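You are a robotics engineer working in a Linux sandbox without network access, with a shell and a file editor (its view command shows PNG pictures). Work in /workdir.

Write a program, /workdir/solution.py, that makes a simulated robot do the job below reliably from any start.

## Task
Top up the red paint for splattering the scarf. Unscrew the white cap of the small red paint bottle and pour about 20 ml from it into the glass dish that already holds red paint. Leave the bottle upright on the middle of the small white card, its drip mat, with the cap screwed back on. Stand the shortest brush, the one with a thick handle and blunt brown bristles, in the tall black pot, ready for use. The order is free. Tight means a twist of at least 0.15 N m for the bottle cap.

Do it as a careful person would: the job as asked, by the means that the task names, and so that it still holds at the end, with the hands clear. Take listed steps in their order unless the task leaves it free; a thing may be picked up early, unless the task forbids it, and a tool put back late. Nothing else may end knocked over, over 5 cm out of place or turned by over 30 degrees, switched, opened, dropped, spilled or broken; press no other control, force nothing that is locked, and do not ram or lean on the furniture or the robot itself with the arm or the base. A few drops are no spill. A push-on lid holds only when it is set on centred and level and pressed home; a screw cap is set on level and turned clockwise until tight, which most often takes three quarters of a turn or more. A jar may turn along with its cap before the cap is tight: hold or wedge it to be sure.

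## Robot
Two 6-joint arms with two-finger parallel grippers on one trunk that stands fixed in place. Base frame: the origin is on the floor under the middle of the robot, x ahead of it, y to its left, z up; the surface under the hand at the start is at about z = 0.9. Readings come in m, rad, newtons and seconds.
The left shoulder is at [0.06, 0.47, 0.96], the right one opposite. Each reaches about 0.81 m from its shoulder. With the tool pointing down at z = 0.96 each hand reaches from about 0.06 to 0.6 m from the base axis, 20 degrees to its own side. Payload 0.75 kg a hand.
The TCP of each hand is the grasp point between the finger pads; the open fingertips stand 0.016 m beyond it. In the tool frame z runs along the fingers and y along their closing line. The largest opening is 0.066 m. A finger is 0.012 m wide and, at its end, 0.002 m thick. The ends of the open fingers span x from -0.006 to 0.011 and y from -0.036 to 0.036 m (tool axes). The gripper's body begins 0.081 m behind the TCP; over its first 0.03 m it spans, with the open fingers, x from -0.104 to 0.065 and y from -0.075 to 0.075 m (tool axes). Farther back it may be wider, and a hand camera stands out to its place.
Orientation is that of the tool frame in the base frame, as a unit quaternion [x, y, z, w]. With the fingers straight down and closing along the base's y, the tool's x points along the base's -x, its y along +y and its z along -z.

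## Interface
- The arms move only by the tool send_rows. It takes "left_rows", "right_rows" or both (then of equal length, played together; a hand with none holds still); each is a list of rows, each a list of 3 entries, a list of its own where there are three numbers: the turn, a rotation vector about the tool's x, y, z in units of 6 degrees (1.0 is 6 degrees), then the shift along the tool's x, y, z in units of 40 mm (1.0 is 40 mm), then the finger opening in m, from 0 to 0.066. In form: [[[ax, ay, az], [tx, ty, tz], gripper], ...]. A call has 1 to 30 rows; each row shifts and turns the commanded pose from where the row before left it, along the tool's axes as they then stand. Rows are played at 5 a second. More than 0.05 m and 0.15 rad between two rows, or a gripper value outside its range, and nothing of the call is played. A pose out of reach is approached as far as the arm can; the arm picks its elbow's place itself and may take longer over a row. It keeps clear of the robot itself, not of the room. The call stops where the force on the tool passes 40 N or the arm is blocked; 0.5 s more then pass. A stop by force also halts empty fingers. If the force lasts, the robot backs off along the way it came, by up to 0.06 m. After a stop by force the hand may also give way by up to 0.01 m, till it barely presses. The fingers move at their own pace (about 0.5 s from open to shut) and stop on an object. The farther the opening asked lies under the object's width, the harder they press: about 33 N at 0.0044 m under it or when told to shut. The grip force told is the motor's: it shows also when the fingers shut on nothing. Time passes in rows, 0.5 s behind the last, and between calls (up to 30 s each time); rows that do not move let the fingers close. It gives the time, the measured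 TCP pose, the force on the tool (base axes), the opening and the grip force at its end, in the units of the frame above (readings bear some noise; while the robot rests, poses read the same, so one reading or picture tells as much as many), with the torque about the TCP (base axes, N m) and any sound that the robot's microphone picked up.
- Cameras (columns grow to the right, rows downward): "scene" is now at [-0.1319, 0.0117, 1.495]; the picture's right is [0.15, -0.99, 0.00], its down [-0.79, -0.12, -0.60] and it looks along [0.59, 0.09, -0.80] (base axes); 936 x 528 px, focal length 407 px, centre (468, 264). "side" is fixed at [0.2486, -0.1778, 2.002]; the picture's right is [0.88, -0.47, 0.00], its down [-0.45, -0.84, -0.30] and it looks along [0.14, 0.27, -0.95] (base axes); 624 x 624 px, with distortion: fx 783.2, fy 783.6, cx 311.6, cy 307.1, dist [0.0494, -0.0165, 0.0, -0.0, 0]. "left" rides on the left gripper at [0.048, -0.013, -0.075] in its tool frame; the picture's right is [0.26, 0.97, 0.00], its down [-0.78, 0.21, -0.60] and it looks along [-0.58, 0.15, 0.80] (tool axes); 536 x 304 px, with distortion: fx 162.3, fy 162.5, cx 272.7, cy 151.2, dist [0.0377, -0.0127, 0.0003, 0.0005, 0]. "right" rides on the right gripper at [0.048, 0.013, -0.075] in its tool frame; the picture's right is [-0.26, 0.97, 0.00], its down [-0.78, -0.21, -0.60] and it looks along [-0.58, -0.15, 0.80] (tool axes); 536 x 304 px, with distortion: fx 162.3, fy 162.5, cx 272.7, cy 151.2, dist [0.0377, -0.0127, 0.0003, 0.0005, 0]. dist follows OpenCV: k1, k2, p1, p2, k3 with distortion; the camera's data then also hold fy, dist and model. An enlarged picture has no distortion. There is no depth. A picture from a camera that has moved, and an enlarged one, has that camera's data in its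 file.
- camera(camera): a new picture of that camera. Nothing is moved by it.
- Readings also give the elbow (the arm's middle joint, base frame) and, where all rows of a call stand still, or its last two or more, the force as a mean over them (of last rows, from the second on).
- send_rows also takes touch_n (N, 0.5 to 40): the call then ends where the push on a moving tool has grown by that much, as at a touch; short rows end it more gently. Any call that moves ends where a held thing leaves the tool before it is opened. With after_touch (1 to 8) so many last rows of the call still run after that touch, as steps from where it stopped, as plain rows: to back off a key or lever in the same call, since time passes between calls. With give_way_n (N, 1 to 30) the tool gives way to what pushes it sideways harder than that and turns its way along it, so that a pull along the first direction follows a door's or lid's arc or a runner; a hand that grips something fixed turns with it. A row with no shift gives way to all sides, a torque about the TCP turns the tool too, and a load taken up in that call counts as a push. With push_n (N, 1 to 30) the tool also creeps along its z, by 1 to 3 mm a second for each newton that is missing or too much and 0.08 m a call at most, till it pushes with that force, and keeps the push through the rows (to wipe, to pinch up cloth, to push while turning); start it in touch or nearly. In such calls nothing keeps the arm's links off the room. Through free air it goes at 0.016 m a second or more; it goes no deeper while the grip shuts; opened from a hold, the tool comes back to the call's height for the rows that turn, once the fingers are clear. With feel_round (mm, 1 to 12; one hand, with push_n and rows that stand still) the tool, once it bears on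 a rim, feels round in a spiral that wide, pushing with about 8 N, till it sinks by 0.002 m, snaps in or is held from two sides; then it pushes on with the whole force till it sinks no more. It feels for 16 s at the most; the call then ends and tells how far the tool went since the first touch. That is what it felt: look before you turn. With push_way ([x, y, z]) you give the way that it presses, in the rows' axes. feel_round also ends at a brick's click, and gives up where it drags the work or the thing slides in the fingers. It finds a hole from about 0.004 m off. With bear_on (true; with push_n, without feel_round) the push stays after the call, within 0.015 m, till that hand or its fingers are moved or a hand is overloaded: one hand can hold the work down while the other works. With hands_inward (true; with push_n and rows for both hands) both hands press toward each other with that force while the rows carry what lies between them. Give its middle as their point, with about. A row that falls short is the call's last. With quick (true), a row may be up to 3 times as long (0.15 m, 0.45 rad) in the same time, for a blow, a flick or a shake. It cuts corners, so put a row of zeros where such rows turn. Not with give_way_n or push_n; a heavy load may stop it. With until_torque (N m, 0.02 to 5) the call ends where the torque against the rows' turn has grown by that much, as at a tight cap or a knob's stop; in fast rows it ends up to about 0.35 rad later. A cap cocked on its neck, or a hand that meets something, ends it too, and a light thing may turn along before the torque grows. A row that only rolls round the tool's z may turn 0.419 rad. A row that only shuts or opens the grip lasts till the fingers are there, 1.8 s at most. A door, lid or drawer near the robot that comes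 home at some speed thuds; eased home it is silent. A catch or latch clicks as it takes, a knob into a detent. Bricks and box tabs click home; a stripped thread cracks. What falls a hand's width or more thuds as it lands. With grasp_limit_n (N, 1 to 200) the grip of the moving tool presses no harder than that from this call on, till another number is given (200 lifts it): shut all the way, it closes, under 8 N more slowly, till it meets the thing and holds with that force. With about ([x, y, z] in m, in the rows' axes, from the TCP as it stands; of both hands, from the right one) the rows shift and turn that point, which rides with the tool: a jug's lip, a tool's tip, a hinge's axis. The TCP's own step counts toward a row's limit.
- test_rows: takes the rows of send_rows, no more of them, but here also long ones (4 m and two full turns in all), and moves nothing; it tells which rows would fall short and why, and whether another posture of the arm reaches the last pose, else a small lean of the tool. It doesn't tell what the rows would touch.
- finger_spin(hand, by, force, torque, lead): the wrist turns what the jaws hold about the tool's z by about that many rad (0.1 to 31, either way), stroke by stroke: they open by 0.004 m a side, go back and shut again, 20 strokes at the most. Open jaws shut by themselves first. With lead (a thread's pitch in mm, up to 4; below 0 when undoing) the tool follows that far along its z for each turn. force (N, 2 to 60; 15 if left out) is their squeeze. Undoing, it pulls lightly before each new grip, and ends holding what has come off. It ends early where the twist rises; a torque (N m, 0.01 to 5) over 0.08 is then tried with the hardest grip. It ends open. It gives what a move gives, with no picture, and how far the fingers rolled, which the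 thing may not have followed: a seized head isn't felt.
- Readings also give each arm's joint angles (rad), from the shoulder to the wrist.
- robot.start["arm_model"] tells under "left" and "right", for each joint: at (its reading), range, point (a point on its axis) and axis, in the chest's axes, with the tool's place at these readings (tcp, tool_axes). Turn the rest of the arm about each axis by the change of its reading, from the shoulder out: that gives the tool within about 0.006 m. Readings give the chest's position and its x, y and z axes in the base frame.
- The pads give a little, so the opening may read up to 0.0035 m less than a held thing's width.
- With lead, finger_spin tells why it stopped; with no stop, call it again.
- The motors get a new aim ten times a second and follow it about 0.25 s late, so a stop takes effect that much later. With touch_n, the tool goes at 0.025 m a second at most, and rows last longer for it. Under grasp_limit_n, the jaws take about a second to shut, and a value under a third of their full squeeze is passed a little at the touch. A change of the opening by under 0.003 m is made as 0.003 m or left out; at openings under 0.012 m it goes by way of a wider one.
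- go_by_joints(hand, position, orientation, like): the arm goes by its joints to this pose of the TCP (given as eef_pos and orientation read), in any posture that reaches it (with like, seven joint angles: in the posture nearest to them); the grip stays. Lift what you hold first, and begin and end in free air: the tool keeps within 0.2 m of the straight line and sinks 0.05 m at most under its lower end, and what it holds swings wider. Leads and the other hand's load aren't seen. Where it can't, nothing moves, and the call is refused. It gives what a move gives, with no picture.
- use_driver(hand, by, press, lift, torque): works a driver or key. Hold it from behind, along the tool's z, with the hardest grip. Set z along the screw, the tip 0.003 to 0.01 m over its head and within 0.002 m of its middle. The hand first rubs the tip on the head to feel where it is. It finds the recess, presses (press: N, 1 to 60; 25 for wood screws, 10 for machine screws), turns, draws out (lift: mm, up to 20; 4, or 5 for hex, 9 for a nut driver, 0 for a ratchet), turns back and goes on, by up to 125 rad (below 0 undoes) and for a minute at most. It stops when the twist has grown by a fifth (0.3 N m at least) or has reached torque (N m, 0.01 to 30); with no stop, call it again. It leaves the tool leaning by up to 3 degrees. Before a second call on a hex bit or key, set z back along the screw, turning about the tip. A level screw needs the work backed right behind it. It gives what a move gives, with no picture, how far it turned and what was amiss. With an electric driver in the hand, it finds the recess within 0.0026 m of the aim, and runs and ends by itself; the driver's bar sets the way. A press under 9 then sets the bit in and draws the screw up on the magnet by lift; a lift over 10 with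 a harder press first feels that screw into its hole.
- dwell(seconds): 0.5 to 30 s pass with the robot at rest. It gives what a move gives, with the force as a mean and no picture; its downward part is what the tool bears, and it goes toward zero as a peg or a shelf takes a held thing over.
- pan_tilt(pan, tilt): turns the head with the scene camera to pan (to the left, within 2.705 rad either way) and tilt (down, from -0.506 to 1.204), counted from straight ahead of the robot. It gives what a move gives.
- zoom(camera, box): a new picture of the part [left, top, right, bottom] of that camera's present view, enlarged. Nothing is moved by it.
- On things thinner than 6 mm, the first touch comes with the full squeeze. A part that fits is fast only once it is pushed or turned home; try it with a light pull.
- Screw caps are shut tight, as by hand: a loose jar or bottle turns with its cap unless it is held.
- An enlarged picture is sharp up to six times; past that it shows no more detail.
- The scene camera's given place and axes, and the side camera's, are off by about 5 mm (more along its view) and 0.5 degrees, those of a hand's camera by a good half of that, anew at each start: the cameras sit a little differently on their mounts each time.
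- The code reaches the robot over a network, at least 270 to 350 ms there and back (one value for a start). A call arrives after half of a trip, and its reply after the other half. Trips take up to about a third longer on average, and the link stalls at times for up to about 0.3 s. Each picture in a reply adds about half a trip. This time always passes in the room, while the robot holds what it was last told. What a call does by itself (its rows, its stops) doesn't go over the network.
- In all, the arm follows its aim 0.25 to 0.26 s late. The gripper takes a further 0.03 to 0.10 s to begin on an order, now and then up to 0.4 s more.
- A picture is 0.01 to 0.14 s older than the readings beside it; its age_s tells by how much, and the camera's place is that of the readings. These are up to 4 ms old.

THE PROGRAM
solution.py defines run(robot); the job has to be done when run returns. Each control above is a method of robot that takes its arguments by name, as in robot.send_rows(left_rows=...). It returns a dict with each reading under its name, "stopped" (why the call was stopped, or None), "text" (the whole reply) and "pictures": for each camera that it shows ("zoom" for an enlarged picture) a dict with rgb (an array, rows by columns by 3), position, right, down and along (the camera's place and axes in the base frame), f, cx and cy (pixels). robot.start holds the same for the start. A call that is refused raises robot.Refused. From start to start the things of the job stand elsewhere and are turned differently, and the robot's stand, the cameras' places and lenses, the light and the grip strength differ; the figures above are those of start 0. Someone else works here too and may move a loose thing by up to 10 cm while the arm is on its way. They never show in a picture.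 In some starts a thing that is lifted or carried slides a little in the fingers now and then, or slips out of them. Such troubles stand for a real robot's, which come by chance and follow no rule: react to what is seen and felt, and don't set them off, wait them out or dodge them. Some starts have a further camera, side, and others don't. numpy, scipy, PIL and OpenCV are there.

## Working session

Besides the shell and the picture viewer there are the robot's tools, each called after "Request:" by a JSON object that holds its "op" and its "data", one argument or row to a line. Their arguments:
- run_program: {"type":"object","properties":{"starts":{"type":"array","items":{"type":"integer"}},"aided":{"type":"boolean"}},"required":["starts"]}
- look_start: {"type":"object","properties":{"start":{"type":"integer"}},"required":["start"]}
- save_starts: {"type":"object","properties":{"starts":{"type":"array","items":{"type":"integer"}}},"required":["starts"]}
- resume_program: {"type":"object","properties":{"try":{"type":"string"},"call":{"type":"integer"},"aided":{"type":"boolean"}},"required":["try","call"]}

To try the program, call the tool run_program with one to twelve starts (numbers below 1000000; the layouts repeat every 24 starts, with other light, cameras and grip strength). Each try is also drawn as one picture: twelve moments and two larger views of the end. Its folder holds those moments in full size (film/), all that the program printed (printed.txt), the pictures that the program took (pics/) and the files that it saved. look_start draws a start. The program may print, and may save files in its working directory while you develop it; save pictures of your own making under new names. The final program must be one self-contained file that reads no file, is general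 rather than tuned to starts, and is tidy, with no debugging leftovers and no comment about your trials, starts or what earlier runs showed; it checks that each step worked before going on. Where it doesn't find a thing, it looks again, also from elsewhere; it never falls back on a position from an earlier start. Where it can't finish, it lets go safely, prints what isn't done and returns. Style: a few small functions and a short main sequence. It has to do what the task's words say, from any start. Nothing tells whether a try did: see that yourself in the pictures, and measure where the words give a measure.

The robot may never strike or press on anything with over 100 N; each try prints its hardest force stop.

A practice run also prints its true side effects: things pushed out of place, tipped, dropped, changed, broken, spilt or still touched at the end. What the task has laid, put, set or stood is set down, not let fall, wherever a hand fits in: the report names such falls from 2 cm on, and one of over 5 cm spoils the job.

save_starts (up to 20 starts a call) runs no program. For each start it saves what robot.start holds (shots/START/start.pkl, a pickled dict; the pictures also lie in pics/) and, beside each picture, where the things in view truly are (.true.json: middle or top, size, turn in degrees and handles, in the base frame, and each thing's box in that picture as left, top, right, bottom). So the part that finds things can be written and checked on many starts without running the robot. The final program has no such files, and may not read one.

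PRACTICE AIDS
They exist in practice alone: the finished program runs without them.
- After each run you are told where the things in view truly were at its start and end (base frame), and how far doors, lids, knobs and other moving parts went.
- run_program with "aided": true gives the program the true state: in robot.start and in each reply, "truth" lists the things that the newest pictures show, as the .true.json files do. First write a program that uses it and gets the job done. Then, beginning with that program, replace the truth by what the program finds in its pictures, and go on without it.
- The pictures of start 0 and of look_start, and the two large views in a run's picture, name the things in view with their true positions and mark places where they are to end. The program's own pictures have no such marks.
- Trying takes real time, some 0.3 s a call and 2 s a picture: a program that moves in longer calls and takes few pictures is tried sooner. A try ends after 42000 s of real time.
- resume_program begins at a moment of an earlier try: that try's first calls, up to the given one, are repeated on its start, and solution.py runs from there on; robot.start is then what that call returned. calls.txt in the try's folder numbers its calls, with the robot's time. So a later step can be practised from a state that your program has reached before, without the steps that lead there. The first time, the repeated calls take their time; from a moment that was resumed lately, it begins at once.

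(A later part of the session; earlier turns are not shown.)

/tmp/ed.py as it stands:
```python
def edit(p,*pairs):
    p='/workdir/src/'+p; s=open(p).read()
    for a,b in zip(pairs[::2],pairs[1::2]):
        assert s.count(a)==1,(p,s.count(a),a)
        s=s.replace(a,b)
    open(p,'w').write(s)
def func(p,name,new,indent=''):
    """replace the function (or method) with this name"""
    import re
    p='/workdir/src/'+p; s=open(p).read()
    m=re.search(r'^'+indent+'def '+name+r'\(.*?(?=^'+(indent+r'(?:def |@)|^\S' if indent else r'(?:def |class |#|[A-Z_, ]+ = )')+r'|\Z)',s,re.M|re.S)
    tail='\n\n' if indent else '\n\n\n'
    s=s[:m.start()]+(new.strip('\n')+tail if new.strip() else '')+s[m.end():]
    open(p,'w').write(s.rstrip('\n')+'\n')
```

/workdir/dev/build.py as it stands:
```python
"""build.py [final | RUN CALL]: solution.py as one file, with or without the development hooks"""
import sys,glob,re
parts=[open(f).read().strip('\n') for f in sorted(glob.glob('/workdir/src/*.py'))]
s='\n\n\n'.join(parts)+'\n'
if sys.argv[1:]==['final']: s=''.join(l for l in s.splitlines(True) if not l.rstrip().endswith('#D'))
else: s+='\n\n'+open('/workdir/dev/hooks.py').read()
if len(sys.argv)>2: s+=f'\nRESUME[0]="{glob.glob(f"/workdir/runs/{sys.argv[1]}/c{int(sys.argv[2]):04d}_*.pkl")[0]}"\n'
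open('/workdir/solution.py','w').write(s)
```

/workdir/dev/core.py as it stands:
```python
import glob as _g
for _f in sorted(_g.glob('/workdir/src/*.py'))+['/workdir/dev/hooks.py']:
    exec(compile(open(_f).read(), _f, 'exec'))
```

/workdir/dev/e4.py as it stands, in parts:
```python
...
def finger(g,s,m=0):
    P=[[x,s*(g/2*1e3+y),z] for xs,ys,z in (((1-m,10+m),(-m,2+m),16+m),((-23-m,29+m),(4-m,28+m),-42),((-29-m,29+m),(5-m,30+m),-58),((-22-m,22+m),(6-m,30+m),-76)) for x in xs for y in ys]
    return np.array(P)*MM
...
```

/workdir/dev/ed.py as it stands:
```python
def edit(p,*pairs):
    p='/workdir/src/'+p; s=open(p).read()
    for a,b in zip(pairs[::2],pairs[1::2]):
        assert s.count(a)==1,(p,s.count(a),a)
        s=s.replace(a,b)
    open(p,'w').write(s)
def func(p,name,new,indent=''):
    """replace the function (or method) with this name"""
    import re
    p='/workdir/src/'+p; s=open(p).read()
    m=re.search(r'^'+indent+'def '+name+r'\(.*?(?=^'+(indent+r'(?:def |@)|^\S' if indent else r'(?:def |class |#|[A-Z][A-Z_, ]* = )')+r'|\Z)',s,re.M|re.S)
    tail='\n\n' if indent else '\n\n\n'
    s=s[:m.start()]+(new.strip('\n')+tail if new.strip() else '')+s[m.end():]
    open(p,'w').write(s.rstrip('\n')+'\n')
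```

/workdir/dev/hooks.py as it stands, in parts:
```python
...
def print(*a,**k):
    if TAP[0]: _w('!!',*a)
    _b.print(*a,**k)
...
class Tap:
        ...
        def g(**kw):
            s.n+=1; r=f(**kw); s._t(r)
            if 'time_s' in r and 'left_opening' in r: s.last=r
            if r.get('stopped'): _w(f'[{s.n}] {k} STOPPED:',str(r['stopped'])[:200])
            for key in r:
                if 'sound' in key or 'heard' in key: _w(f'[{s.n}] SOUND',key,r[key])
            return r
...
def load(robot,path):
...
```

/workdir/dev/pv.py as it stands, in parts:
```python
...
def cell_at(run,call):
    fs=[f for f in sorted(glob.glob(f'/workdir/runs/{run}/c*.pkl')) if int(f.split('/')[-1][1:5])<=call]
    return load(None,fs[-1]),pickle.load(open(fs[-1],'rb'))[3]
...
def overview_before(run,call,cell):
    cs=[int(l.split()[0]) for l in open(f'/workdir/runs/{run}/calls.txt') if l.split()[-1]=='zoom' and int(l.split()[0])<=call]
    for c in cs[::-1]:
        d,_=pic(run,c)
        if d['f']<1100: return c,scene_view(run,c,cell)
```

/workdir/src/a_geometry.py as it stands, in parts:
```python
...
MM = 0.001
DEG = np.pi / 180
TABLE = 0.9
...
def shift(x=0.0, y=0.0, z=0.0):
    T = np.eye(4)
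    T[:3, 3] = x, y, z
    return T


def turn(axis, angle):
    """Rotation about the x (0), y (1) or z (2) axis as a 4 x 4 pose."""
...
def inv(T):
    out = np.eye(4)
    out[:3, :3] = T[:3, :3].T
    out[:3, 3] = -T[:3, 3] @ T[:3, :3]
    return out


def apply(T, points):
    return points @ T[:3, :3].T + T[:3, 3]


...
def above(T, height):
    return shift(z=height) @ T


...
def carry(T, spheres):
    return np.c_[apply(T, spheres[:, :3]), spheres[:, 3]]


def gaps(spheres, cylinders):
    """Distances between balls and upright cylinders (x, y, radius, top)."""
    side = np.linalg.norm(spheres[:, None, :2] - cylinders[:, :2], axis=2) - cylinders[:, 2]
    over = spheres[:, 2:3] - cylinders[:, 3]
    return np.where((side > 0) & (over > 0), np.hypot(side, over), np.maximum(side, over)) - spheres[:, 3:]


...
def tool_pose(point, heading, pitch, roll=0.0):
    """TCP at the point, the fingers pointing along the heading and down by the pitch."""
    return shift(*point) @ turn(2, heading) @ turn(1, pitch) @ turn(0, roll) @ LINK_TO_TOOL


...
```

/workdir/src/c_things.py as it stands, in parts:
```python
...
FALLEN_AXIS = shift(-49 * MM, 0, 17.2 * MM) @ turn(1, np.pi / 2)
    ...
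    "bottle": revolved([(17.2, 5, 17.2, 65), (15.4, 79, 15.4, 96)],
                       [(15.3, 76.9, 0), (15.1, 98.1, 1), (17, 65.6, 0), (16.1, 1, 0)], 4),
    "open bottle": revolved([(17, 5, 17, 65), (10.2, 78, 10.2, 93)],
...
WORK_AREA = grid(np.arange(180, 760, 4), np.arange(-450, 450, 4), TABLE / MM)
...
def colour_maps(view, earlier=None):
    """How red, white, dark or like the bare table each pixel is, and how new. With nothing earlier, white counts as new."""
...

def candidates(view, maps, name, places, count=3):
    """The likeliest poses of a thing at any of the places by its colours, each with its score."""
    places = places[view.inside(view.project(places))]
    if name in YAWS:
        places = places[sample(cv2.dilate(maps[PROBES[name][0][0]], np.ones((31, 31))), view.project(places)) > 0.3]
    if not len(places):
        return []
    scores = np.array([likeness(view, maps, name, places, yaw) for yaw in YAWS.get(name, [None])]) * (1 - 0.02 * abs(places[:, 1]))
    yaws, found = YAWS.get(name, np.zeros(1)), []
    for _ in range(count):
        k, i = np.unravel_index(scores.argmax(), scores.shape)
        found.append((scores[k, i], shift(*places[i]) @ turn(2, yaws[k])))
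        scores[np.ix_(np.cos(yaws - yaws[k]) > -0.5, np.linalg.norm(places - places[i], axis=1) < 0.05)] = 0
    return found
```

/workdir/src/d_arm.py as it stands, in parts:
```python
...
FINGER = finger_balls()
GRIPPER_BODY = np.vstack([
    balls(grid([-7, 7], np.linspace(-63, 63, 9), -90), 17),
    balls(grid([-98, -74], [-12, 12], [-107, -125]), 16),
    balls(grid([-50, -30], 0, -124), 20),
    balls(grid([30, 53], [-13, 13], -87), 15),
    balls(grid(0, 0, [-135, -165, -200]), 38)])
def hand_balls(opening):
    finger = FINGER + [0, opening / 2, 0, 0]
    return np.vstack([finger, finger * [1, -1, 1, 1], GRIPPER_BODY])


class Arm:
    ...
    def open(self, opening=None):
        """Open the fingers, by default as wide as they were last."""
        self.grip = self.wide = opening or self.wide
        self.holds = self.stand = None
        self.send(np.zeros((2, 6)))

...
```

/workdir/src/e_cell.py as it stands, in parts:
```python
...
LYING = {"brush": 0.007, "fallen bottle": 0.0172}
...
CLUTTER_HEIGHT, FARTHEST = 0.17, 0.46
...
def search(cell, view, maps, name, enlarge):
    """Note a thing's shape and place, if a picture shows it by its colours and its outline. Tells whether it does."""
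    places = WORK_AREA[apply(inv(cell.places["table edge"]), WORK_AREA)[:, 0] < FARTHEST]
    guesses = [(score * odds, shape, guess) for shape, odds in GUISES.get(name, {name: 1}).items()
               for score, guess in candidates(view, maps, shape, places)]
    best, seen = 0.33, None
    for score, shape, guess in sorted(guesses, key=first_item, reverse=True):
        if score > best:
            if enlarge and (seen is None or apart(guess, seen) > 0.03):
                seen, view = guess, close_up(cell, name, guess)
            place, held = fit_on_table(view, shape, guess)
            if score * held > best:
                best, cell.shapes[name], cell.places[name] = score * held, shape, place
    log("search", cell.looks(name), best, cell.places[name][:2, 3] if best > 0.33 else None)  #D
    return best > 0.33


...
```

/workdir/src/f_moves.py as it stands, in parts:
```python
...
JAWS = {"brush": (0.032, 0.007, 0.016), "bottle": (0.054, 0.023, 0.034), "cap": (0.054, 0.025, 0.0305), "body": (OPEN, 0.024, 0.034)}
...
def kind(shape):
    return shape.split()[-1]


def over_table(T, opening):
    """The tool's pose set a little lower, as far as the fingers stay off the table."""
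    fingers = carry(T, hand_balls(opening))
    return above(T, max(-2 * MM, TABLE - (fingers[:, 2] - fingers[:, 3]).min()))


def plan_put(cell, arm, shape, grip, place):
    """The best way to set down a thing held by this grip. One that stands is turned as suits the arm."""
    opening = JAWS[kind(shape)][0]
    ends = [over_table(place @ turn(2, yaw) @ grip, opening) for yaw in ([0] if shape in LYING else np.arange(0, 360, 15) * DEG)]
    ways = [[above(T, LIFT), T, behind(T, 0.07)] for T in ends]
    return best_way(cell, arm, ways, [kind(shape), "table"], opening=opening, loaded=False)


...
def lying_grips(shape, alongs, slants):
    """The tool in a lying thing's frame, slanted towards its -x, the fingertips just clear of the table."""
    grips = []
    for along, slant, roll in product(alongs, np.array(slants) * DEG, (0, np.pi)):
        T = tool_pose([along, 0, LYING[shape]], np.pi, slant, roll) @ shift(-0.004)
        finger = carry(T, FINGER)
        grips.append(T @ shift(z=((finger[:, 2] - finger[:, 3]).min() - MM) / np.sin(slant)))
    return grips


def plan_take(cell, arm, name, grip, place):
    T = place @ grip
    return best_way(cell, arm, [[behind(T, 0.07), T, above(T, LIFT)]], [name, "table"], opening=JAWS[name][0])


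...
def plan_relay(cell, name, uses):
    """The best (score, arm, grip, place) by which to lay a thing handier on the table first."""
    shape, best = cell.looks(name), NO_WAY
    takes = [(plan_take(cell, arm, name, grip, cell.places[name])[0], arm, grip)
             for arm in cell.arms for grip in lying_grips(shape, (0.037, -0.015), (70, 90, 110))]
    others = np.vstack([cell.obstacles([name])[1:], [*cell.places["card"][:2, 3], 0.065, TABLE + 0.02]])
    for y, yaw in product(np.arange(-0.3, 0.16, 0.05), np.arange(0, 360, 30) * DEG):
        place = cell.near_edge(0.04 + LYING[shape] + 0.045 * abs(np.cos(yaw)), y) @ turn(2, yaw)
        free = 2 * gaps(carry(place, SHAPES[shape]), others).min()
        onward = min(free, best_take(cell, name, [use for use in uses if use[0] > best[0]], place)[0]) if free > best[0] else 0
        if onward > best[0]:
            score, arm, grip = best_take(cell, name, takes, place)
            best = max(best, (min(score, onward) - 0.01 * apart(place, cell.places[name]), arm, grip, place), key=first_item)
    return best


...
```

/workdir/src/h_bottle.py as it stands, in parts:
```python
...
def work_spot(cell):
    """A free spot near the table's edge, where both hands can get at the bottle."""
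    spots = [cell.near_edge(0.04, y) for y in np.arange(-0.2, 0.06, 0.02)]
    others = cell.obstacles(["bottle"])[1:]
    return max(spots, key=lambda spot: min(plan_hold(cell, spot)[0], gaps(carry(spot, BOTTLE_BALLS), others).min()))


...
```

View /workdir/dev/m.png

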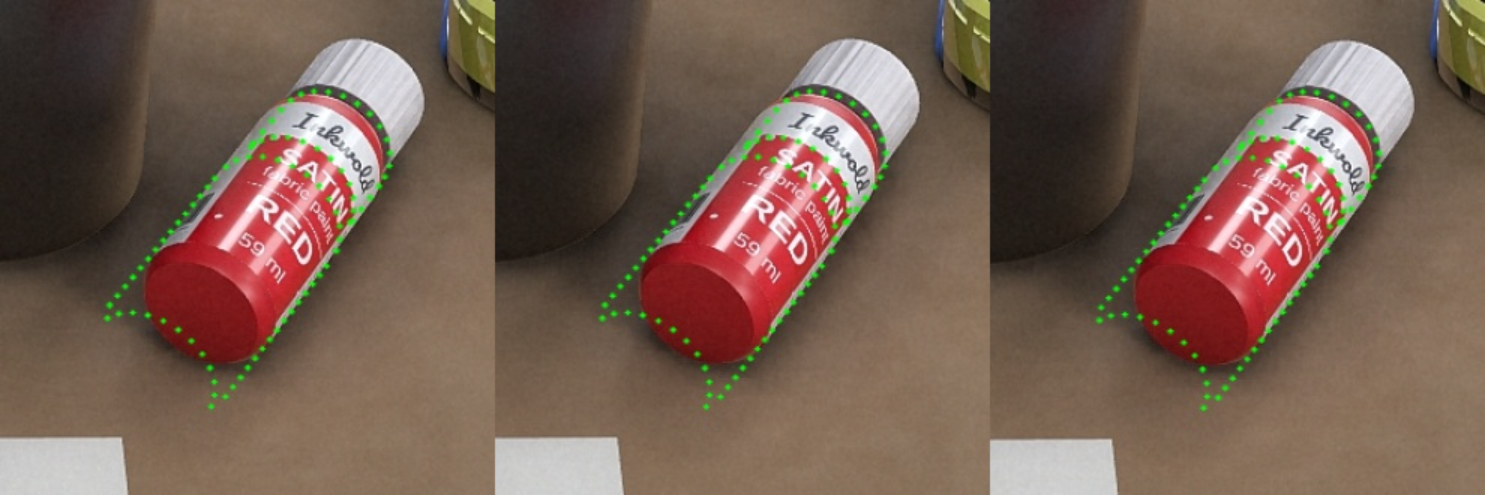

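```bash
cd /workdir/dev; cp -r ../src src_v5; python - <<'E'
from ed import *
edit('c_things.py','(17, 65.6, 0), (16.1, 1, 0)], 4)','(17, 65.6, 0), (16.1, 1, -1)], 4)',
 'def candidates(view, maps, name, places, count=3):','def candidates(view, maps, name, places, count=6):',
 'np.linalg.norm(places - places[i], axis=1) < 0.05)] = 0','np.linalg.norm(places - places[i], axis=1) < 0.02)] = 0')
edit('f_moves.py','''        grips.append(T @ shift(z=((finger[:, 2] - finger[:, 3]).min() - MM) / np.sin(slant)))
    return grips''','''        grips.append(T @ shift(z=(lowest(carry(T, FINGER)) - MM) / np.sin(slant)))
    return [T for T in grips if lowest(carry(T, GRIPPER_BODY)) > 8 * MM]''','''        finger = carry(T, FINGER)
''','','(0.037, -0.015), (70, 90, 110))','(0.037, -0.01, -0.035), (70, 90, 110, 125, 140))',
'''    fingers = carry(T, hand_balls(opening))
    return above(T, max(-2 * MM, TABLE - (fingers[:, 2] - fingers[:, 3]).min()))''','''    return above(T, max(-2 * MM, TABLE - lowest(carry(T, hand_balls(opening)))))''')
edit('a_geometry.py','def gaps(spheres','''def lowest(spheres):
    return (spheres[:, 2] - spheres[:, 3]).min()


def gaps(spheres''')
E
cat pv.py | head -70; cat off.py
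```

```text
"""views rebuilt from a run's saved pictures"""
from core import *
import json,glob,re
def pic(run,call):
    cs=[int(l.split()[0]) for l in open(f'/workdir/runs/{run}/calls.txt') if l.split()[-1] in('camera','zoom')]
    fs=sorted([f for f in glob.glob(f'/workdir/runs/{run}/pics/*.png') if not f.split('/')[-1].startswith('000')],key=lambda f:int(f.split('/')[-1].split('_')[0]))
    assert len(cs)>=len(fs),(len(cs),len(fs))
    f=fs[cs.index(call)]; d=json.load(open(f[:-4]+'.json'))
    d={k:(np.array(v) if isinstance(v,list) else v) for k,v in d.items()}; d['rgb']=cv2.imread(f)[...,::-1].copy(); return d,f.split('_')[-1][:-4]
def cell_at(run,call):
    fs=[f for f in sorted(glob.glob(f'/workdir/runs/{run}/c*.pkl')) if int(f.split('/')[-1][1:5])<=call]
    return load(None,fs[-1]),pickle.load(open(fs[-1],'rb'))[3]
def mount(hand):
    s=pickle.load(open('/workdir/shots/0/start.pkl','rb')); R=shift(*s[hand+'_eef_pos']); R[:3,:3]=Rotation.from_quat(s[hand+'_orientation']).as_matrix()
    return inv(R)@View(s['pictures'][hand]).read
def mount_of(run,hand):
    s=pickle.load(open(f'/workdir/shots/{run.split("start")[1]}/start.pkl','rb')); R=shift(*s[hand+'_eef_pos']); R[:3,:3]=Rotation.from_quat(s[hand+'_orientation']).as_matrix()
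    return inv(R)@View(s['pictures'][hand]).read
def hand_view(run,call,cell,opening):
    d,hand=pic(run,call); v=View(d); arm=getattr(cell,hand)
    arm.read=v.read@inv(mount_of(run,hand)); arm.q=min(postures(hand,arm.read,0),key=lambda q:abs(q[3])); arm.opening=opening; arm.holds=None
    v.pose=arm.camera_pose(arm.q,v.read,arm.error)
    v.blockers=carry(inv(v.pose),arm.balls())+[0,0,0,2*MM]; v.blockers=v.blockers[v.blockers[:,2]>v.blockers[:,3]+5*MM]
    return v,arm
def scene_view(run,call,cell):
    d,_=pic(run,call); v=View(d); v.pose=v.read@motion(cell.head); return v
def lines(run,pat):
    return [(int(m.group(1)),m.group(2)) for m in re.finditer(r'^\[(\d+)\] ((?:'+pat+').*)$',open(f'/workdir/runs/{run}/printed.txt').read(),re.M)]
def overlay(v,outline,pose,size=400,text=''):
    pts,px,nr=expected_edges(v,outline,inv(v.pose)@pose); im=v.rgb[...,::-1].copy()
    if len(px):
        e,ok=nearest_edges(v,px,nr,3); hit=ok&(np.linalg.norm(e-px,axis=1)<1.5)
        for a,h in zip(px,hit): cv2.circle(im,tuple(np.round(a*8).astype(int)),10,(0,255,0) if h else (255,0,255),-1,cv2.LINE_AA,3)
    c=(px.min(0)+px.max(0))/2 if len(px) else v.size/2; h=int(min(max(100,np.ptp(px,axis=0).max()*.7 if len(px) else 999),v.size[1]/2))
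    c=np.clip(c,h,v.size-h).astype(int)
    im=cv2.resize(im[c[1]-h:c[1]+h,c[0]-h:c[0]+h],(size,size),interpolation=cv2.INTER_AREA); cv2.putText(im,text,(5,20),0,.6,(0,255,255),2); return im
def show(ims,cols=4):
    while len(ims)%cols: ims.append(0*ims[0])
    cv2.imwrite('/workdir/dev/m.png',np.vstack([np.hstack(ims[i:i+cols]) for i in range(0,len(ims),cols)]))
def overview_before(run,call,cell):
    cs=[int(l.split()[0]) for l in open(f'/workdir/runs/{run}/calls.txt') if l.split()[-1]=='zoom' and int(l.split()[0])<=call]
    for c in cs[::-1]:
        d,_=pic(run,c)
        if d['f']<1100: return c,scene_view(run,c,cell)
"""offline cells from saved starts, with true places"""
from core import *
import json,glob
class Dummy:
    def __init__(s,n): s.start=pickle.load(open(f'/workdir/shots/{n}/start.pkl','rb'))
def offline(n):
    r=Dummy(n); cell=Cell(r)
    things={}
    for f in glob.glob(f'/workdir/shots/{n}/pics/*.true.json'):
        for t in json.load(open(f))['things']: things.setdefault(t['name'],[]).append(t)
    card=things['blank gift card'][0]['centre']
    for k,v in NM.items():
        t=min(things[v],key=lambda t:np.hypot(t['centre'][0]-card[0],t['centre'][1]-card[1]))
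        cell.places[k]=shift(*t['centre'][:2],TABLE)@turn(2,t['yaw']*DEG*(k in('brush','card')))
    cell.places['table edge']=shift(card[0]-.185,0,TABLE)
    bx,by=cell.places['bottle'][:2,3]
    cell.clutter=np.array([[bx+.173,by+.105,.045,1.07],[bx+.13,by-.162,.035,1.07],[bx+.21,by-.175,.035,1.07],[bx+.26,by+.03,.02,1.07]])
    for a in cell.arms:
        a.q=min(a.postures(tool_pose([0.25, -0.5 * SIGN[a.hand], 1.16], 0, np.pi / 2)), key=lambda q: abs(q[3])); a.read=links(a.hand,a.q)[2]
    v=View(r.start['pictures']['scene']); cell.camera=v
    return cell
```

```bash
cd /workdir; sed -i "s#open(f'/workdir/runs/{run}/printed.txt')#open(f'/workdir/runs/{run}/log.txt')#" dev/pv.py; cat > dev/t31.py <<'E'
from core import *
import time
cell=load(None,'/workdir/runs/035_start19/c0188_open_bottle.pkl')
cell.places['bottle']=cell.places['bottle']@shift(0.023)
target=work_spot(cell); t=time.time()
grips = lying_grips("fallen bottle", [0.044], (35, 45, 55)); print(len(grips))
uses=[(plan_put(cell, arm, "bottle", inv(FALLEN_AXIS) @ grip, target)[0],arm,grip) for arm in cell.arms for grip in grips]
print([u[0] for u in uses],time.time()-t)
r=plan_relay(cell,'bottle',uses); print(r[0],time.time()-t)
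if r[0]: print(r[1].hand,r[2],r[3])
E
cd dev; python t31.py
```

```text
4
[0.034732005566437664, 0.034573560103450175, 0.03435434485901588, 0.034718764276356014, 0.03492562694628243, 0.03477731887309768, 0.03463487300905807, 0.03431555633668827] 0.2558627128601074
0 1.7747876644134521
```

```bash
cd /workdir/dev; python - <<'E'
from ed import *
func('f_moves.py','lying_grips','''
def lying_grips(shape, alongs, slants):
    """The tool in a lying thing's frame, slanted towards its -x and leaning aside, the fingertips just clear of the table."""
    grips, fingers = [], hand_balls(JAWS[kind(shape)][0])[:2 * len(FINGER)]
    for along, slant, lean, roll in product(alongs, np.array(slants) * DEG, (0, -0.4, 0.4), (0, np.pi)):
        T = shift(along, 0, LYING[shape]) @ turn(0, lean) @ tool_pose([0, 0, 0], np.pi, slant, roll) @ shift(-0.004)
        depth = (MM - lowest(carry(T, fingers))) / T[2, 2]
        if depth > -0.0125 and lowest(carry(T @ shift(z=depth), GRIPPER_BODY)) > 8 * MM:
            grips.append(T @ shift(z=depth))
    return grips
''')
E
python t31.py; python - <<'E'
from core import *
for s in (55,66,78,90,70,110,125,140):
  print(s,[np.round((inv(g)@shift(0.045,0,0.007))[2,3]/MM,1) for g in lying_grips('brush',[0.045],[s])],[np.round((inv(g)@shift(0.045,0,0.0172))[2,3]/MM,1) for g in lying_grips('fallen bottle',[0.045],[s])])
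for s in (35,45,55):
  print(s,[np.round((inv(g)@shift(0.045,0,0.0172))[2,3]/MM,1) for g in lying_grips('fallen bottle',[0.045],[s])])
E
```

```text
4
[0.034732005566437664, 0.034573560103450175, 0.03435434485901588, 0.034718764276356014, 0.03492562694628243, 0.03477731887309768, 0.03463487300905807, 0.03431555633668827] 0.27281928062438965
0 1.8476428985595703
55 [] [0.4, 0.5]
66 [12.0, 12.0] [0.8, 0.9]
78 [11.0, 11.0] [0.6, 0.6, 12.1, 12.2, 12.1, 12.2]
90 [9.9, 9.9] [-0.3, -0.3, 11.1, 11.1, 11.1, 11.1]
70 [11.6, 11.7] [0.8, 0.8]
110 [11.7, 11.6] [0.8, 0.8]
125 [] [0.5, 0.4]
140 [] [-1.6]
35 [-2.9]
45 [-0.6]
55 [0.4, 0.5]
```

```bash
cd /workdir/dev; python - <<'E'
from ed import *
func('f_moves.py','lying_grips','''
def lying_grips(shape, alongs, slants):
    """The tool in a lying thing's frame, slanted towards its -x, the fingertips just clear of the table."""
    grips, fingers = [], hand_balls(JAWS[kind(shape)][0])[:2 * len(FINGER)]
    for along, slant, lean, roll in product(alongs, np.array(slants) * DEG, [0] if shape == "brush" else [0, -0.35, 0.35], (0, np.pi)):
        T = shift(along, 0, LYING[shape]) @ turn(0, lean) @ tool_pose([0, 0, 0], np.pi, slant, roll) @ shift(-0.004)
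        grips.append(T @ shift(z=(MM - lowest(carry(T, fingers))) / T[2, 2]))
    return [T for T in grips if lowest(carry(T, GRIPPER_BODY)) > 8 * MM]
''')
E
python t31.py; cat > t32.py <<'E'
from core import *
import time
cell=load(None,'/workdir/runs/035_start19/c0188_open_bottle.pkl')
P=cell.places['bottle']=cell.places['bottle']@shift(0.023)
for arm in cell.arms:
  for al in (0.037,-0.01,-0.035):
    for sl in (70,90,110,125,140):
      r=np.array([plan_take(cell,arm,'bottle',g,P)[0] for g in lying_grips('fallen bottle',[al],[sl])])*1000
      if r.max()>0: print(arm.hand,al,sl,r)
E
python t32.py
```

```text
14
[0.034732005566437664, 0.03477159595337774, 0.03474327653897725, 0.034573560103450175, 0.03465584753161656, 0.03596206732113126, 0.034630717845035006, 0.03581112511679631, 0.03435434485901588, 0.034718764276356014, 0.03438784654909035, 0.03456926775377617, 0.03437909731716377, 0.03462796536275516, 0.03492562694628243, 0.03489309450657964, 0.03486652326687392, 0.03477731887309768, 0.03474686729646171, 0.03498969716728651, 0.03472001732594736, 0.035362944094168784, 0.03463487300905807, 0.03431555633668827, 0.034607338088198165, 0.03440142879389622, 0.03458043045621331, 0.034335182671272134] 0.9242534637451172
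0.007383852290574812 6.362871408462524
right [[-0.64  0.    0.77 -0.04]
 [ 0.26  0.94  0.22 -0.  ]
 [-0.72  0.34 -0.6   0.03]
 [ 0.    0.    0.    1.  ]] [[ 1.    0.    0.    0.35]
 [ 0.    1.    0.   -0.15]
 [ 0.    0.    1.    0.9 ]
 [ 0.    0.    0.    1.  ]]
right -0.035 110 [0.   0.   0.   0.   7.11 7.05]
right -0.035 125 [0.   0.   0.   0.   8.32 8.22]
right -0.035 140 [0.   0.   9.52]
```

```bash
cd /workdir; python dev/build.py 032_start19 177
```

```text
(no output)
```

Request:
{"op": "resume_program", "data": {
  "try": "032_start19",
  "call": 177,
  "aided": true
}}

```text
start 19: the program ran to its end; ended at 1421 s after 620 calls; force stops 0; side effects: none; picture: runs/036_start19/film.png
truly, at the start (base frame, m): paint bottle middle [0.501, -0.05, 0.948], turned -90.0 degrees; red paint dish middle [0.504, 0.139, 0.918], turned -167.0 degrees; blank gift card middle [0.425, -0.04, 0.9], turned 0.0 degrees; stencil brush middle [0.405, -0.264, 0.907], turned -56.0 degrees; brush pot middle [0.589, -0.057, 0.962], turned -89.0 degrees; bottle cap middle [0.502, -0.05, 0.988], turned -90.0 degrees
truly, at the end (base frame, m): paint bottle middle [0.424, -0.041, 0.948], turned 46.0 degrees; red paint dish middle [0.504, 0.139, 0.918], turned -167.0 degrees; blank gift card middle [0.425, -0.04, 0.9], turned 0.0 degrees; stencil brush middle [0.595, -0.056, 0.977], turned 21.0 degrees; brush pot middle [0.589, -0.057, 0.962], turned -89.0 degrees
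open_bottle: the bottle is not where it was
open_bottle: the bottle is not where it was
open_bottle: the bottle is not where it was
The job is done.
```

```bash
cd /workdir; cat runs/036_start19/log.txt | cut -c1-230 | grep -v "line " | head -150
```

```text
== c0177_open_bottle call 177 t None
[182] search table edge 0.8488 [ 0.247 -0.446]
[183] search card 0.9994 [ 0.429 -0.037]
[185] search pot 0.8219 [ 0.594 -0.053]
[186] search dish 0.8649 [0.507 0.142]
[188] search fallen bottle 0.3403 [ 0.54  -0.113]
[188] lying plans bottle 0 0.02004
[193] look bottle [[[16.   0.2] 0.6042]]
!! open_bottle: the bottle is not where it was
== c0197_open_bottle call 197 t 416.4
[203] search table edge 0.8563 [ 0.247 -0.442]
[204] search card 0.9994 [ 0.429 -0.037]
[206] search pot 0.8245 [ 0.594 -0.053]
[207] search dish 0.8649 [0.507 0.142]
[209] search fallen bottle 0.3653 [ 0.54  -0.113]
[209] lying plans bottle 0 0.02023
[214] look bottle [[[16.4  0.1] 0.6316]]
!! open_bottle: the bottle is not where it was
== c0218_open_bottle call 218 t 465.4
[225] search table edge 0.8585 [ 0.247 -0.446]
[226] search card 0.9994 [ 0.429 -0.037]
[228] search pot 0.8283 [ 0.594 -0.053]
[229] search dish 0.8416 [0.507 0.142]
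[231] search fallen bottle 0.341 [ 0.54  -0.113]
[231] lying plans bottle 0 0.02004
[236] look bottle [[[24.2  0.2] 0.6947]]
!! open_bottle: the bottle is not where it was
== c0240_open_bottle call 240 t 514.7
[247] search table edge 0.8467 [ 0.247 -0.438]
[248] search card 0.9994 [ 0.429 -0.037]
[250] search pot 0.7812 [ 0.594 -0.053]
[251] search dish 0.8648 [0.507 0.142]
[252] search fallen bottle 0.535 [ 0.56  -0.125]
[252] lying plans bottle 0 0.007586
[257] look bottle [[[ 1.1 -0.6] 0.6842]]
[265] look bottle [[[1.1 0.3] 0.5652]]
[272] grasp bottle right 0.0307 25.6
[277] held fallen bottle [ -0.2   0.5   2.9   1.4 -22.7   2. ] 0.6167 [true [-15.9  -6.2  37. ] 91]
[282] held fallen bottle [ 0.3 -0.2 -1.3  3.2 19.4  2.5] 0.7368 [true [-12.9  -4.3  36.8] 91]
[299] sink right 10.01 [-0.345 -0.089 -0.831] n=11 (0.8 -0.3 9.5) (0.9 -0.3 7.0) (1.0 -1.2 4.7) (0.7 -0.5 2.3) (0.9 0.9 1.9) (0.9 0.8 1.8) (0.9 0.7 1.9)
[310] search table edge 0.832 [ 0.247 -0.438]
[311] search card 0.9994 [ 0.429 -0.037]
[313] search pot 0.8369 [ 0.594 -0.053]
[314] search dish 0.8628 [0.507 0.142]
[316] search fallen bottle 0.4306 [ 0.346 -0.149]
[321] look bottle [[[ 1.6 -0.9] 0.7938]]
[331] look bottle [[[ 1.7 -0.2] 0.7895]]
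[339] grasp bottle right 0.0293 26
[344] held fallen bottle [ -2.5  -0.3   4.4   4.9 -21.5   6.5] 0.8322 [true [-40.3   2.3  44.1] 91]
[349] held bottle [ 0.9  0.3  0.6  0.1 -5.1  0.9] 0.9295 [true [-36.8  -5.   44.3] 1]
[364] sink right 9.297 [-0.177  0.108 -0.069] n=11 (0.1 -0.0 12.6) (0.3 -0.1 10.6) (0.1 0.1 6.4) (0.1 0.1 5.1) (-0.0 0.1 4.1) (-0.2 -0.0 2.6) (-0.1 0.3 2.5)
[375] search table edge 0.8444 [ 0.247 -0.438]
[376] search card 0.8428 [ 0.429 -0.037]
[378] search pot 0.8296 [ 0.594 -0.053]
[379] search dish 0.8666 [0.507 0.142]
[380] search bottle 0.6616 [ 0.286 -0.06 ]
[387] look bottle [[[ 0.  -1.5] 0.551] [[0.018 0.026] 0.84]]
[394] look bottle [[[ 0.   -0.27] 0.5102] [[0.  1.5] 0.84]]
[401] grasp bottle left 0.0283 26.2
[406] look bottle [[[-1.9 -0.2] 0.9474]]
[414] look bottle [[[0.273 0.12 ] 0.8684]]
[419] grasp bottle right 0.029 25.7
[423] pull -0.198 11.8
[430] pair [0.7243 0.8483] [ 0.7  0.4 36.1] [0.    0.015 1.   ] [-0.022 -0.025  0.999] 0.9007
== c0430_pour call 430 t 820.6
[440] search dish 0.8916 [0.507 0.142]
[440] pour plan 0.01405 0.03272 [ 0. 15.]
[443] level 0.8837 [[17 11.1] [22.8 5.085] [27 9.784]]
[443] poured 0
[445] base 1.096 -1.656 0.982 0.0283 [true [-5.4 -2.1 -4.9] 3]
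[448] dish below 10 0.9871
[450] tilt 76 [-1.  -1.3 -5.3  7.5  0.8 -3. ] [[0.45 0.125 0.971] 94 75]
[452] level 0.814 [[17 11.2] [24 4.995] [27 9.882]]
[452] poured 0.004105
[454] base 2.096 -3.633 0.9981 0.0276 [true [-5.4 -2.5 -8.4] 1]
[457] dish below 24 0.8177
[459] tilt 82 [-1.  -0.1 -3.3  3.7 -1.1 -3.2] [[0.452 0.126 0.971] 98 81]
[461] level 0.8837 [[17 11.04] [23.7 5.131] [27.1 9.716]]
[461] poured -0.04101
[463] base 1.096 -4.514 0.991 0.0273 [true [-4.7 -2.1 -9.8] 2]
[466] dish below 17 0.8694
[468] tilt 88 [-0.2 -1.2 -4.5 15.5 -2.6 -0.8] [[0.451 0.125 0.977] 104 89]
[470] level 0.907 [[19.5 12.29] [22.8 4.852] [24 4.86] [26.9 9.8]]
[470] poured 7.546
[472] base 0.5961 -5.096 0.9646 0.0271 [true [-5.3 -2.1 -9.6] 2]
[476] base 4.595 -5.005 0.9964 0.0271 [true [ -3.6  -2.  -12.5] 2]
[493] sink left 13.74 [0.268 0.073 0.996] n=10 (0.6 0.3 21.9) (0.5 0.3 21.8) (0.5 0.3 21.6) (-0.4 0.6 18.1) (-0.6 1.2 15.9) (-0.4 0.2 13.4) (-0.4 0.3 11.3)
[495] regrip [-3.5 -2.5] [-4.  -1.5] 0.7833 [[0.277 -0.064 0.947] 71 0]
[498] regripped 0.0286
[503] search dish 0.8871 [0.507 0.142]
[503] pour plan 0.01406 0.03272 [ 0. 15.]
[506] level 0.9302 [[19.5 12.34] [22.8 4.84] [24 4.847] [27 9.889]]
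[506] poured 7.546
[508] base 31.99 -0.02357 0.3046 0.0283 [true [32.  -3.2 -1.8] 4]
[512] base 46.48 0.3541 0.3707 0.0283 [true [30.8 -1.6 -3.8] 5]
[529] sink left 7.26 [0.293 0.053 0.096] n=13 (0.3 0.1 13.0) (0.2 0.9 8.9) (0.1 0.8 6.6) (-0.0 0.3 3.6) (0.1 0.1 3.1) (0.2 0.3 0.6) (0.2 0.3 -1.6)
[531] regrip [ 6.5 -1.9] [ 6.5 -1.5] 0.8049 [[0.287 -0.064 0.947] 70 0]
[535] regripped 0.0283
[539] search dish 0.9109 [0.507 0.142]
[539] pour plan 0.01406 0.03271 [ 0. 15.]
[542] level 0.8837 [[19.5 12.3] [22.7 4.844] [24 4.77] [27.1 9.838]]
[542] poured 7.575
[544] base 2.499 0.06512 0.9978 0.0283 [true [-4.2 -3.1 -5.4] 2]
[547] dish below 23 0.8779
[549] tilt 86.77 [-1.5 -3.  -6.6 13.9  1.2  2.6] [[0.453 0.125 0.978] 102 87]
[551] level 0.907 [[19.5 12.29] [22.8 4.821] [23.9 4.781] [27 9.845]]
[551] poured 7.572
[553] base 2.499 -0.2206 1 0.0282 [true [-4.1 -2.6 -5.3] 1]
[556] dish below 25 0.8357
[558] tilt 91.54 [-0.4 -1.6 -4.4 12.9  3.6 -1.9] [[0.453 0.126 0.979] 106 92]
[560] level 0.8605 [[21.3 12.46] [27.1 9.824]]
[560] poured 13.21
[562] base 2.499 -0.2206 1 0.0282 [true [-3.8 -2.6 -5.6] 1]
[565] dish below 23 0.8162
[567] tilt 94.06 [-0.1 -1.  -3.8  0.7  5.1  0.3] [[0.453 0.127 0.98] 108 94]
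[569] level 0.907 [[22.7 13.19] [27 9.768]]
[569] poured 17.65
[571] base 2.499 -0.2206 0.9816 0.0282 [true [-4.7 -2.1 -6.1] 1]
[574] dish below 25 0.8153
[576] tilt 94.8 [ 0.6 -2.4 -6.  11.8  0.1 -1.1] [[0.453 0.126 0.983] 109 95]
[578] level 0.907 [[23.4 13.53] [27 9.889]]
[578] poured 19.7
== c0578_close_bottle call 578 t 1109.3
[582] base 2.499 -0.2206 0.9658 0.0282 [true [-5.  -1.9 -7.3] 1]
[600] sink left 9.095 [-0.052 -0.32   0.075] n=11 (-0.2 -0.3 14.3) (-0.0 -0.4 13.6) (-0.3 -0.3 8.6) (-0.3 -0.4 8.3) (-0.2 -0.4 7.1) (-0.3 0.8 4.5) (-0.2 0.6 4.5)
[602] regrip [-0.9 -1.4] [-0.936 -0.774] 0.8214 [[0.28 -0.063 0.947] 69 0]
[605] regripped 0.0282
[608] held cap [  0.4  -0.4  -0.2   1.7 -22.9   0. ] 0.9444 [true [-3.9  4.7  7.8] 1]
[627] sink right 0.007826 [ 0.003 -0.304 -0.042] n=9 (-0.3 -0.6 10.1) (-0.3 -0.3 10.1) (-0.2 0.2 5.4) (-0.3 -0.2 3.4) (1.2 0.2 2.7) (-0.6 -0.2 0.5) (-0.9 -0.4 -0.8)
[632] pair [0.6699 0.9091] [ 0.3 -1.9 31.7] [0.004 0.004 1.   ] [-0.031 -0.02   0.999] 0.9005
[638] sink right 10.32 [ 0.9  2.7 -0. ] n=4 (-1.0 -2.9 2.7) (-0.8 -1.3 2.8) (-2.0 -0.2 3.7) (-0.5 -0.0 7.4)
[643] pair [0.7343 0.9145] [ 0.1  0.9 42.5] [0.003 0.014 1.   ] [-0.033 -0.035  0.999] 0.9003
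[648] held cap [-1.1 -0.1 -1.1 -0.3  3.1  0. ] 0.9783 [true [-6.6 -0.1  9.2] 1]
[666] sink right 1.018 [-0.122  0.143  0.094] n=12 (-0.1 -0.3 6.7) (-0.6 0.1 6.5) (-0.1 0.5 5.6) (-0.2 0.5 4.2) (-0.2 0.6 2.1) (0.4 -0.2 0.5) (0.4 0.6 -0.1)
[671] pair [0.75 0.9221] [ 1.1  0.6 31.3] [0.007 0.013 1.   ] [0.002 0.005 1.   ] 0.9008
[674] sink right 0 [-0.308 -0.724 -0.062] n=2 (0.8 -0.4 0.6) (0.2 -0.0 -0.8)
[679] pair [0.6995 0.9103] [-0.3 -0.5 24.1] [0.006 0.014 1.   ] [0.005 0.008 1.   ] 0.9003
[685] sink right 0 [-0.009 -0.438  0.2  ] n=5 (-0.8 -1.1 8.6) (0.0 -0.2 5.3) (0.6 0.5 2.7) (0.7 0.2 2.6) (-0.0 -0.3 -0.4)
[690] pair [0.6751 0.8553] [-0.5 -0.1 11.1] [-0.002  0.007  1.   ] [0.007 0.01  1.   ] 0.899
[706] sink right 14.14 [-0.106  0.043  0.079] n=14 (-0.1 -0.1 0.4) (-0.0 -0.1 0.4) (0.1 0.0 0.4) (0.1 -0.1 0.3) (0.1 -0.1 0.4) (-0.0 -0.2 0.4) (-0.1 -0.2 0.4)
[711] pair [0.6263 0.871] [-0.1 -0.   2.9] [0.008 0.017 1.   ] [-0.015 -0.002  1.   ] 0.8984
[712] tighten 2.989 0.06679 False
[713] send_rows STOPPED: stopped in row 20 (right hand): the torque grew by the amount asked; the commanded pose is now the measured one
[714] tighten 4.778 0.5828 True
[719] pair [0.649 0.7706] [0.7 0.2 1.9] [-0.003  0.015  1.   ] [0.048 0.    0.999] 0.8984
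== c0722_free_hands call 722 t 1289.2
== c0730_place_bottle call 730 t 1324.1
[737] search table edge 0.8935 [ 0.244 -0.102]
[738] search card 0.8647 [ 0.429 -0.037]
[740] search pot 0.8444 [ 0.594 -0.053]
```

View /workdir/runs/036_start19/film.png

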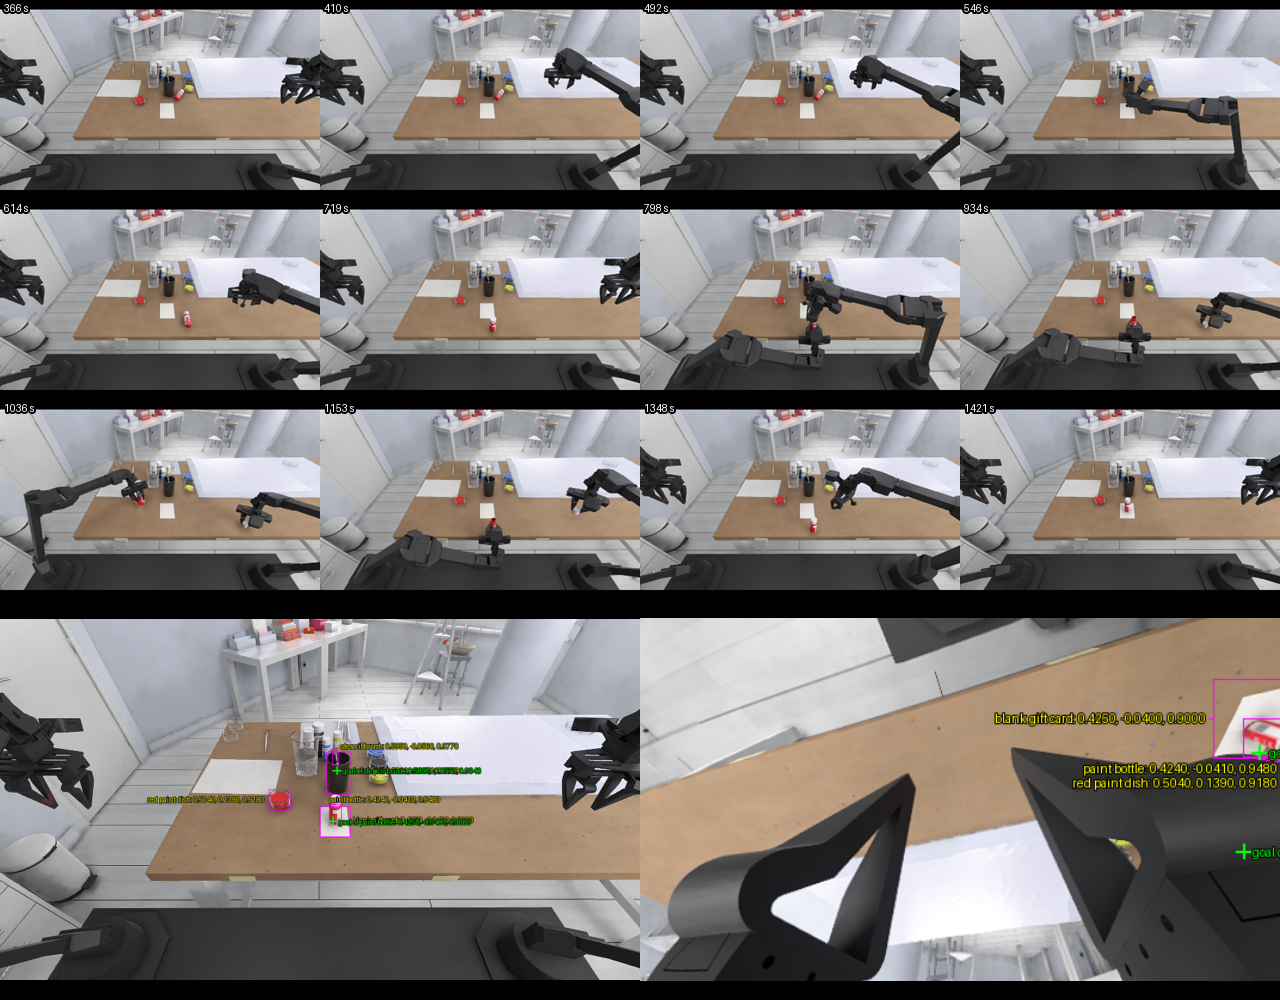

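```bash
cd /workdir/dev; python - <<'E'
from ed import *
edit('e_cell.py','''[:, 0] < FARTHEST]
''','''[:, 0] < FARTHEST]
    if name == "bottle" and "dish" in cell.places:
        places = places[np.linalg.norm(places - cell.places["dish"][:3, 3], axis=1) > 0.055]
''')
E
cat > t33.py <<'E'
from pv import *
run='036_start19'
for call in (188,209,231,252,316):
    cell,_=cell_at(run,call); c,v=overview_before(run,call,cell)
    maps=colour_maps(v,cell.earlier)
    places = WORK_AREA[apply(inv(cell.places["table edge"]), WORK_AREA)[:, 0] < FARTHEST]
    places = places[np.linalg.norm(places - cell.places["dish"][:3, 3], axis=1) > 0.055]
    print(call,[(round(s,2),(g[:2,3]/MM).round(),round(np.arctan2(g[1,0],g[0,0])/DEG)) for s,g in candidates(v,maps,'fallen bottle',places)])
E
python t33.py; grep -n "zoom" ../runs/036_start19/calls.txt | sed -n 1,3p; tail -25 ../runs/036_start19/log.txt | cut -c1-200
```

```text
188 [(0.89, array([280., -58.]), -12), (0.3, array([300., -62.]), -36), (0.21, array([284., -78.]), 4), (0.06, array([296., -54.]), -164), (0.04, array([296., -42.]), -20), (0.0, array([264., -70.]), -28)]
209 [(0.92, array([384., -74.]), 12), (0.66, array([364., -66.]), 20), (0.58, array([384., -66.]), 140), (0.33, array([380., -54.]), -12), (0.32, array([352., -50.]), -12), (0.2, array([376., -86.]), 172)]
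231 [(0.35, array([544., 186.]), 92), (0.28, array([540., 206.]), -156), (0.28, array([560., 198.]), 84), (0.28, array([556., 178.]), -92), (0.26, array([564., 222.]), -148), (0.18, array([520., 198.]), -148)]
252 []
316 [(0.32, array([280., -78.]), -164), (0.24, array([276., -58.]), -164), (0.11, array([260., -78.]), 140), (0.0, array([ 244., -118.]), -180), (0.0, array([ 244., -118.]), -180), (0.0, array([ 244., -118.]), -180)]
6:6 14.7 s zoom
7:7 17.0 s zoom
8:8 18.0 s zoom
== c0730_place_bottle call 730 t 1324.1
[737] search table edge 0.8935 [ 0.244 -0.102]
[738] search card 0.8647 [ 0.429 -0.037]
[740] search pot 0.8444 [ 0.594 -0.053]
[741] search dish 0.8888 [0.507 0.142]
[742] search bottle 0.7608 [ 0.282 -0.063]
[742] on card 149.8
[747] look bottle [[[0.025 0.344] 0.9271]]
[752] line right [-0.011 -0.859  0.531]
[754] look bottle [[[0.128 0.01 ] 0.8421]]
[757] line right [ 0.728  0.133 -0.462]
[758] grasp bottle right 0.029 26.1
[760] line right [-0.4  0.5 -2.6]
[763] held bottle [ 0.1 -0.8 -0.9 -6.1 -7.5  2.8] 0.782 [true [23.9  3.1 38.7] 1]
[767] held bottle [ 0.1 -0.4 -0.2 -3.4 -1.4  1.5] 0.7817 [true [25.1  0.8 38. ] 1]
[769] line right [-0.7  1.1 -1.2]
[781] sink right 9.056 [ 0.012 -0.097 -0.095] n=10 (-0.2 -0.4 10.8) (0.3 -0.0 10.4) (0.3 -0.2 8.4) (-0.0 0.0 4.5) (-0.4 -0.4 2.7) (0.7 -0.6 2.8) (0.9 -0.6 2.7)
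[784] line right [-0.6 -1.1 -3.4]
[792] search table edge 0.8443 [ 0.247 -0.438]
[793] search card 0.7833 [ 0.429 -0.037]
[795] search pot 0.8318 [ 0.594 -0.053]
[796] search dish 0.8888 [0.507 0.142]
[797] search bottle 0.7384 [ 0.429 -0.038]
[797] on card 1.461
!! The job is done.
```

```bash
cd /workdir/dev; ls ../runs/036_start19/pics/*.png | wc -l; ls ../runs/036_start19/pics/*.png | head -3;  grep -c -E "zoom|camera" ../runs/036_start19/calls.txt; awk '$1>177' ../runs/036_start19/calls.txt | grep -c -E "zoom|camera"; python - <<'E'
s=open('pv.py').read()
s=s.replace("    assert len(cs)>=len(fs),(len(cs),len(fs))\n","    first=min(int(f.split('/')[-1][1:5]) for f in glob.glob(f'/workdir/runs/{run}/c0*.pkl')); cs=[c for c in cs if c>first]\n    assert len(cs)>=len(fs),(len(cs),len(fs))\n")
open('pv.py','w').write(s)
E
python t33.py
```

```text
186
../runs/036_start19/pics/213_zoom.png
../runs/036_start19/pics/214_zoom.png
../runs/036_start19/pics/215_zoom.png
258
186
188 [(0.9, array([ 532., -110.]), -36), (0.34, array([ 512., -110.]), -12), (0.26, array([ 544., -126.]), -12), (0.17, array([ 520., -130.]), -20), (0.16, array([ 552., -102.]), -36), (0.07, array([528., -90.]), -36)]
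209 [(0.92, array([ 532., -114.]), -28), (0.5, array([ 516., -102.]), -36), (0.19, array([544., -98.]), -36), (0.18, array([ 520., -130.]), -20), (0.1, array([ 544., -130.]), 4), (0.04, array([ 504., -118.]), -20)]
231 [(0.9, array([ 532., -110.]), -36), (0.36, array([ 512., -110.]), -12), (0.28, array([ 544., -126.]), -12), (0.17, array([ 520., -130.]), -20), (0.16, array([ 552., -102.]), -36), (0.07, array([528., -90.]), -36)]
252 [(0.92, array([ 532., -114.]), -28), (0.49, array([ 516., -102.]), -36), (0.19, array([544., -98.]), -36), (0.18, array([ 520., -130.]), -20), (0.1, array([ 544., -130.]), 4), (0.05, array([ 504., -118.]), -20)]
316 [(0.89, array([ 320., -150.]), -4), (0.71, array([ 348., -150.]), 4), (0.26, array([ 300., -150.]), 12), (0.13, array([ 312., -130.]), -20), (0.09, array([ 352., -146.]), 172), (0.06, array([ 332., -166.]), 12)]
```

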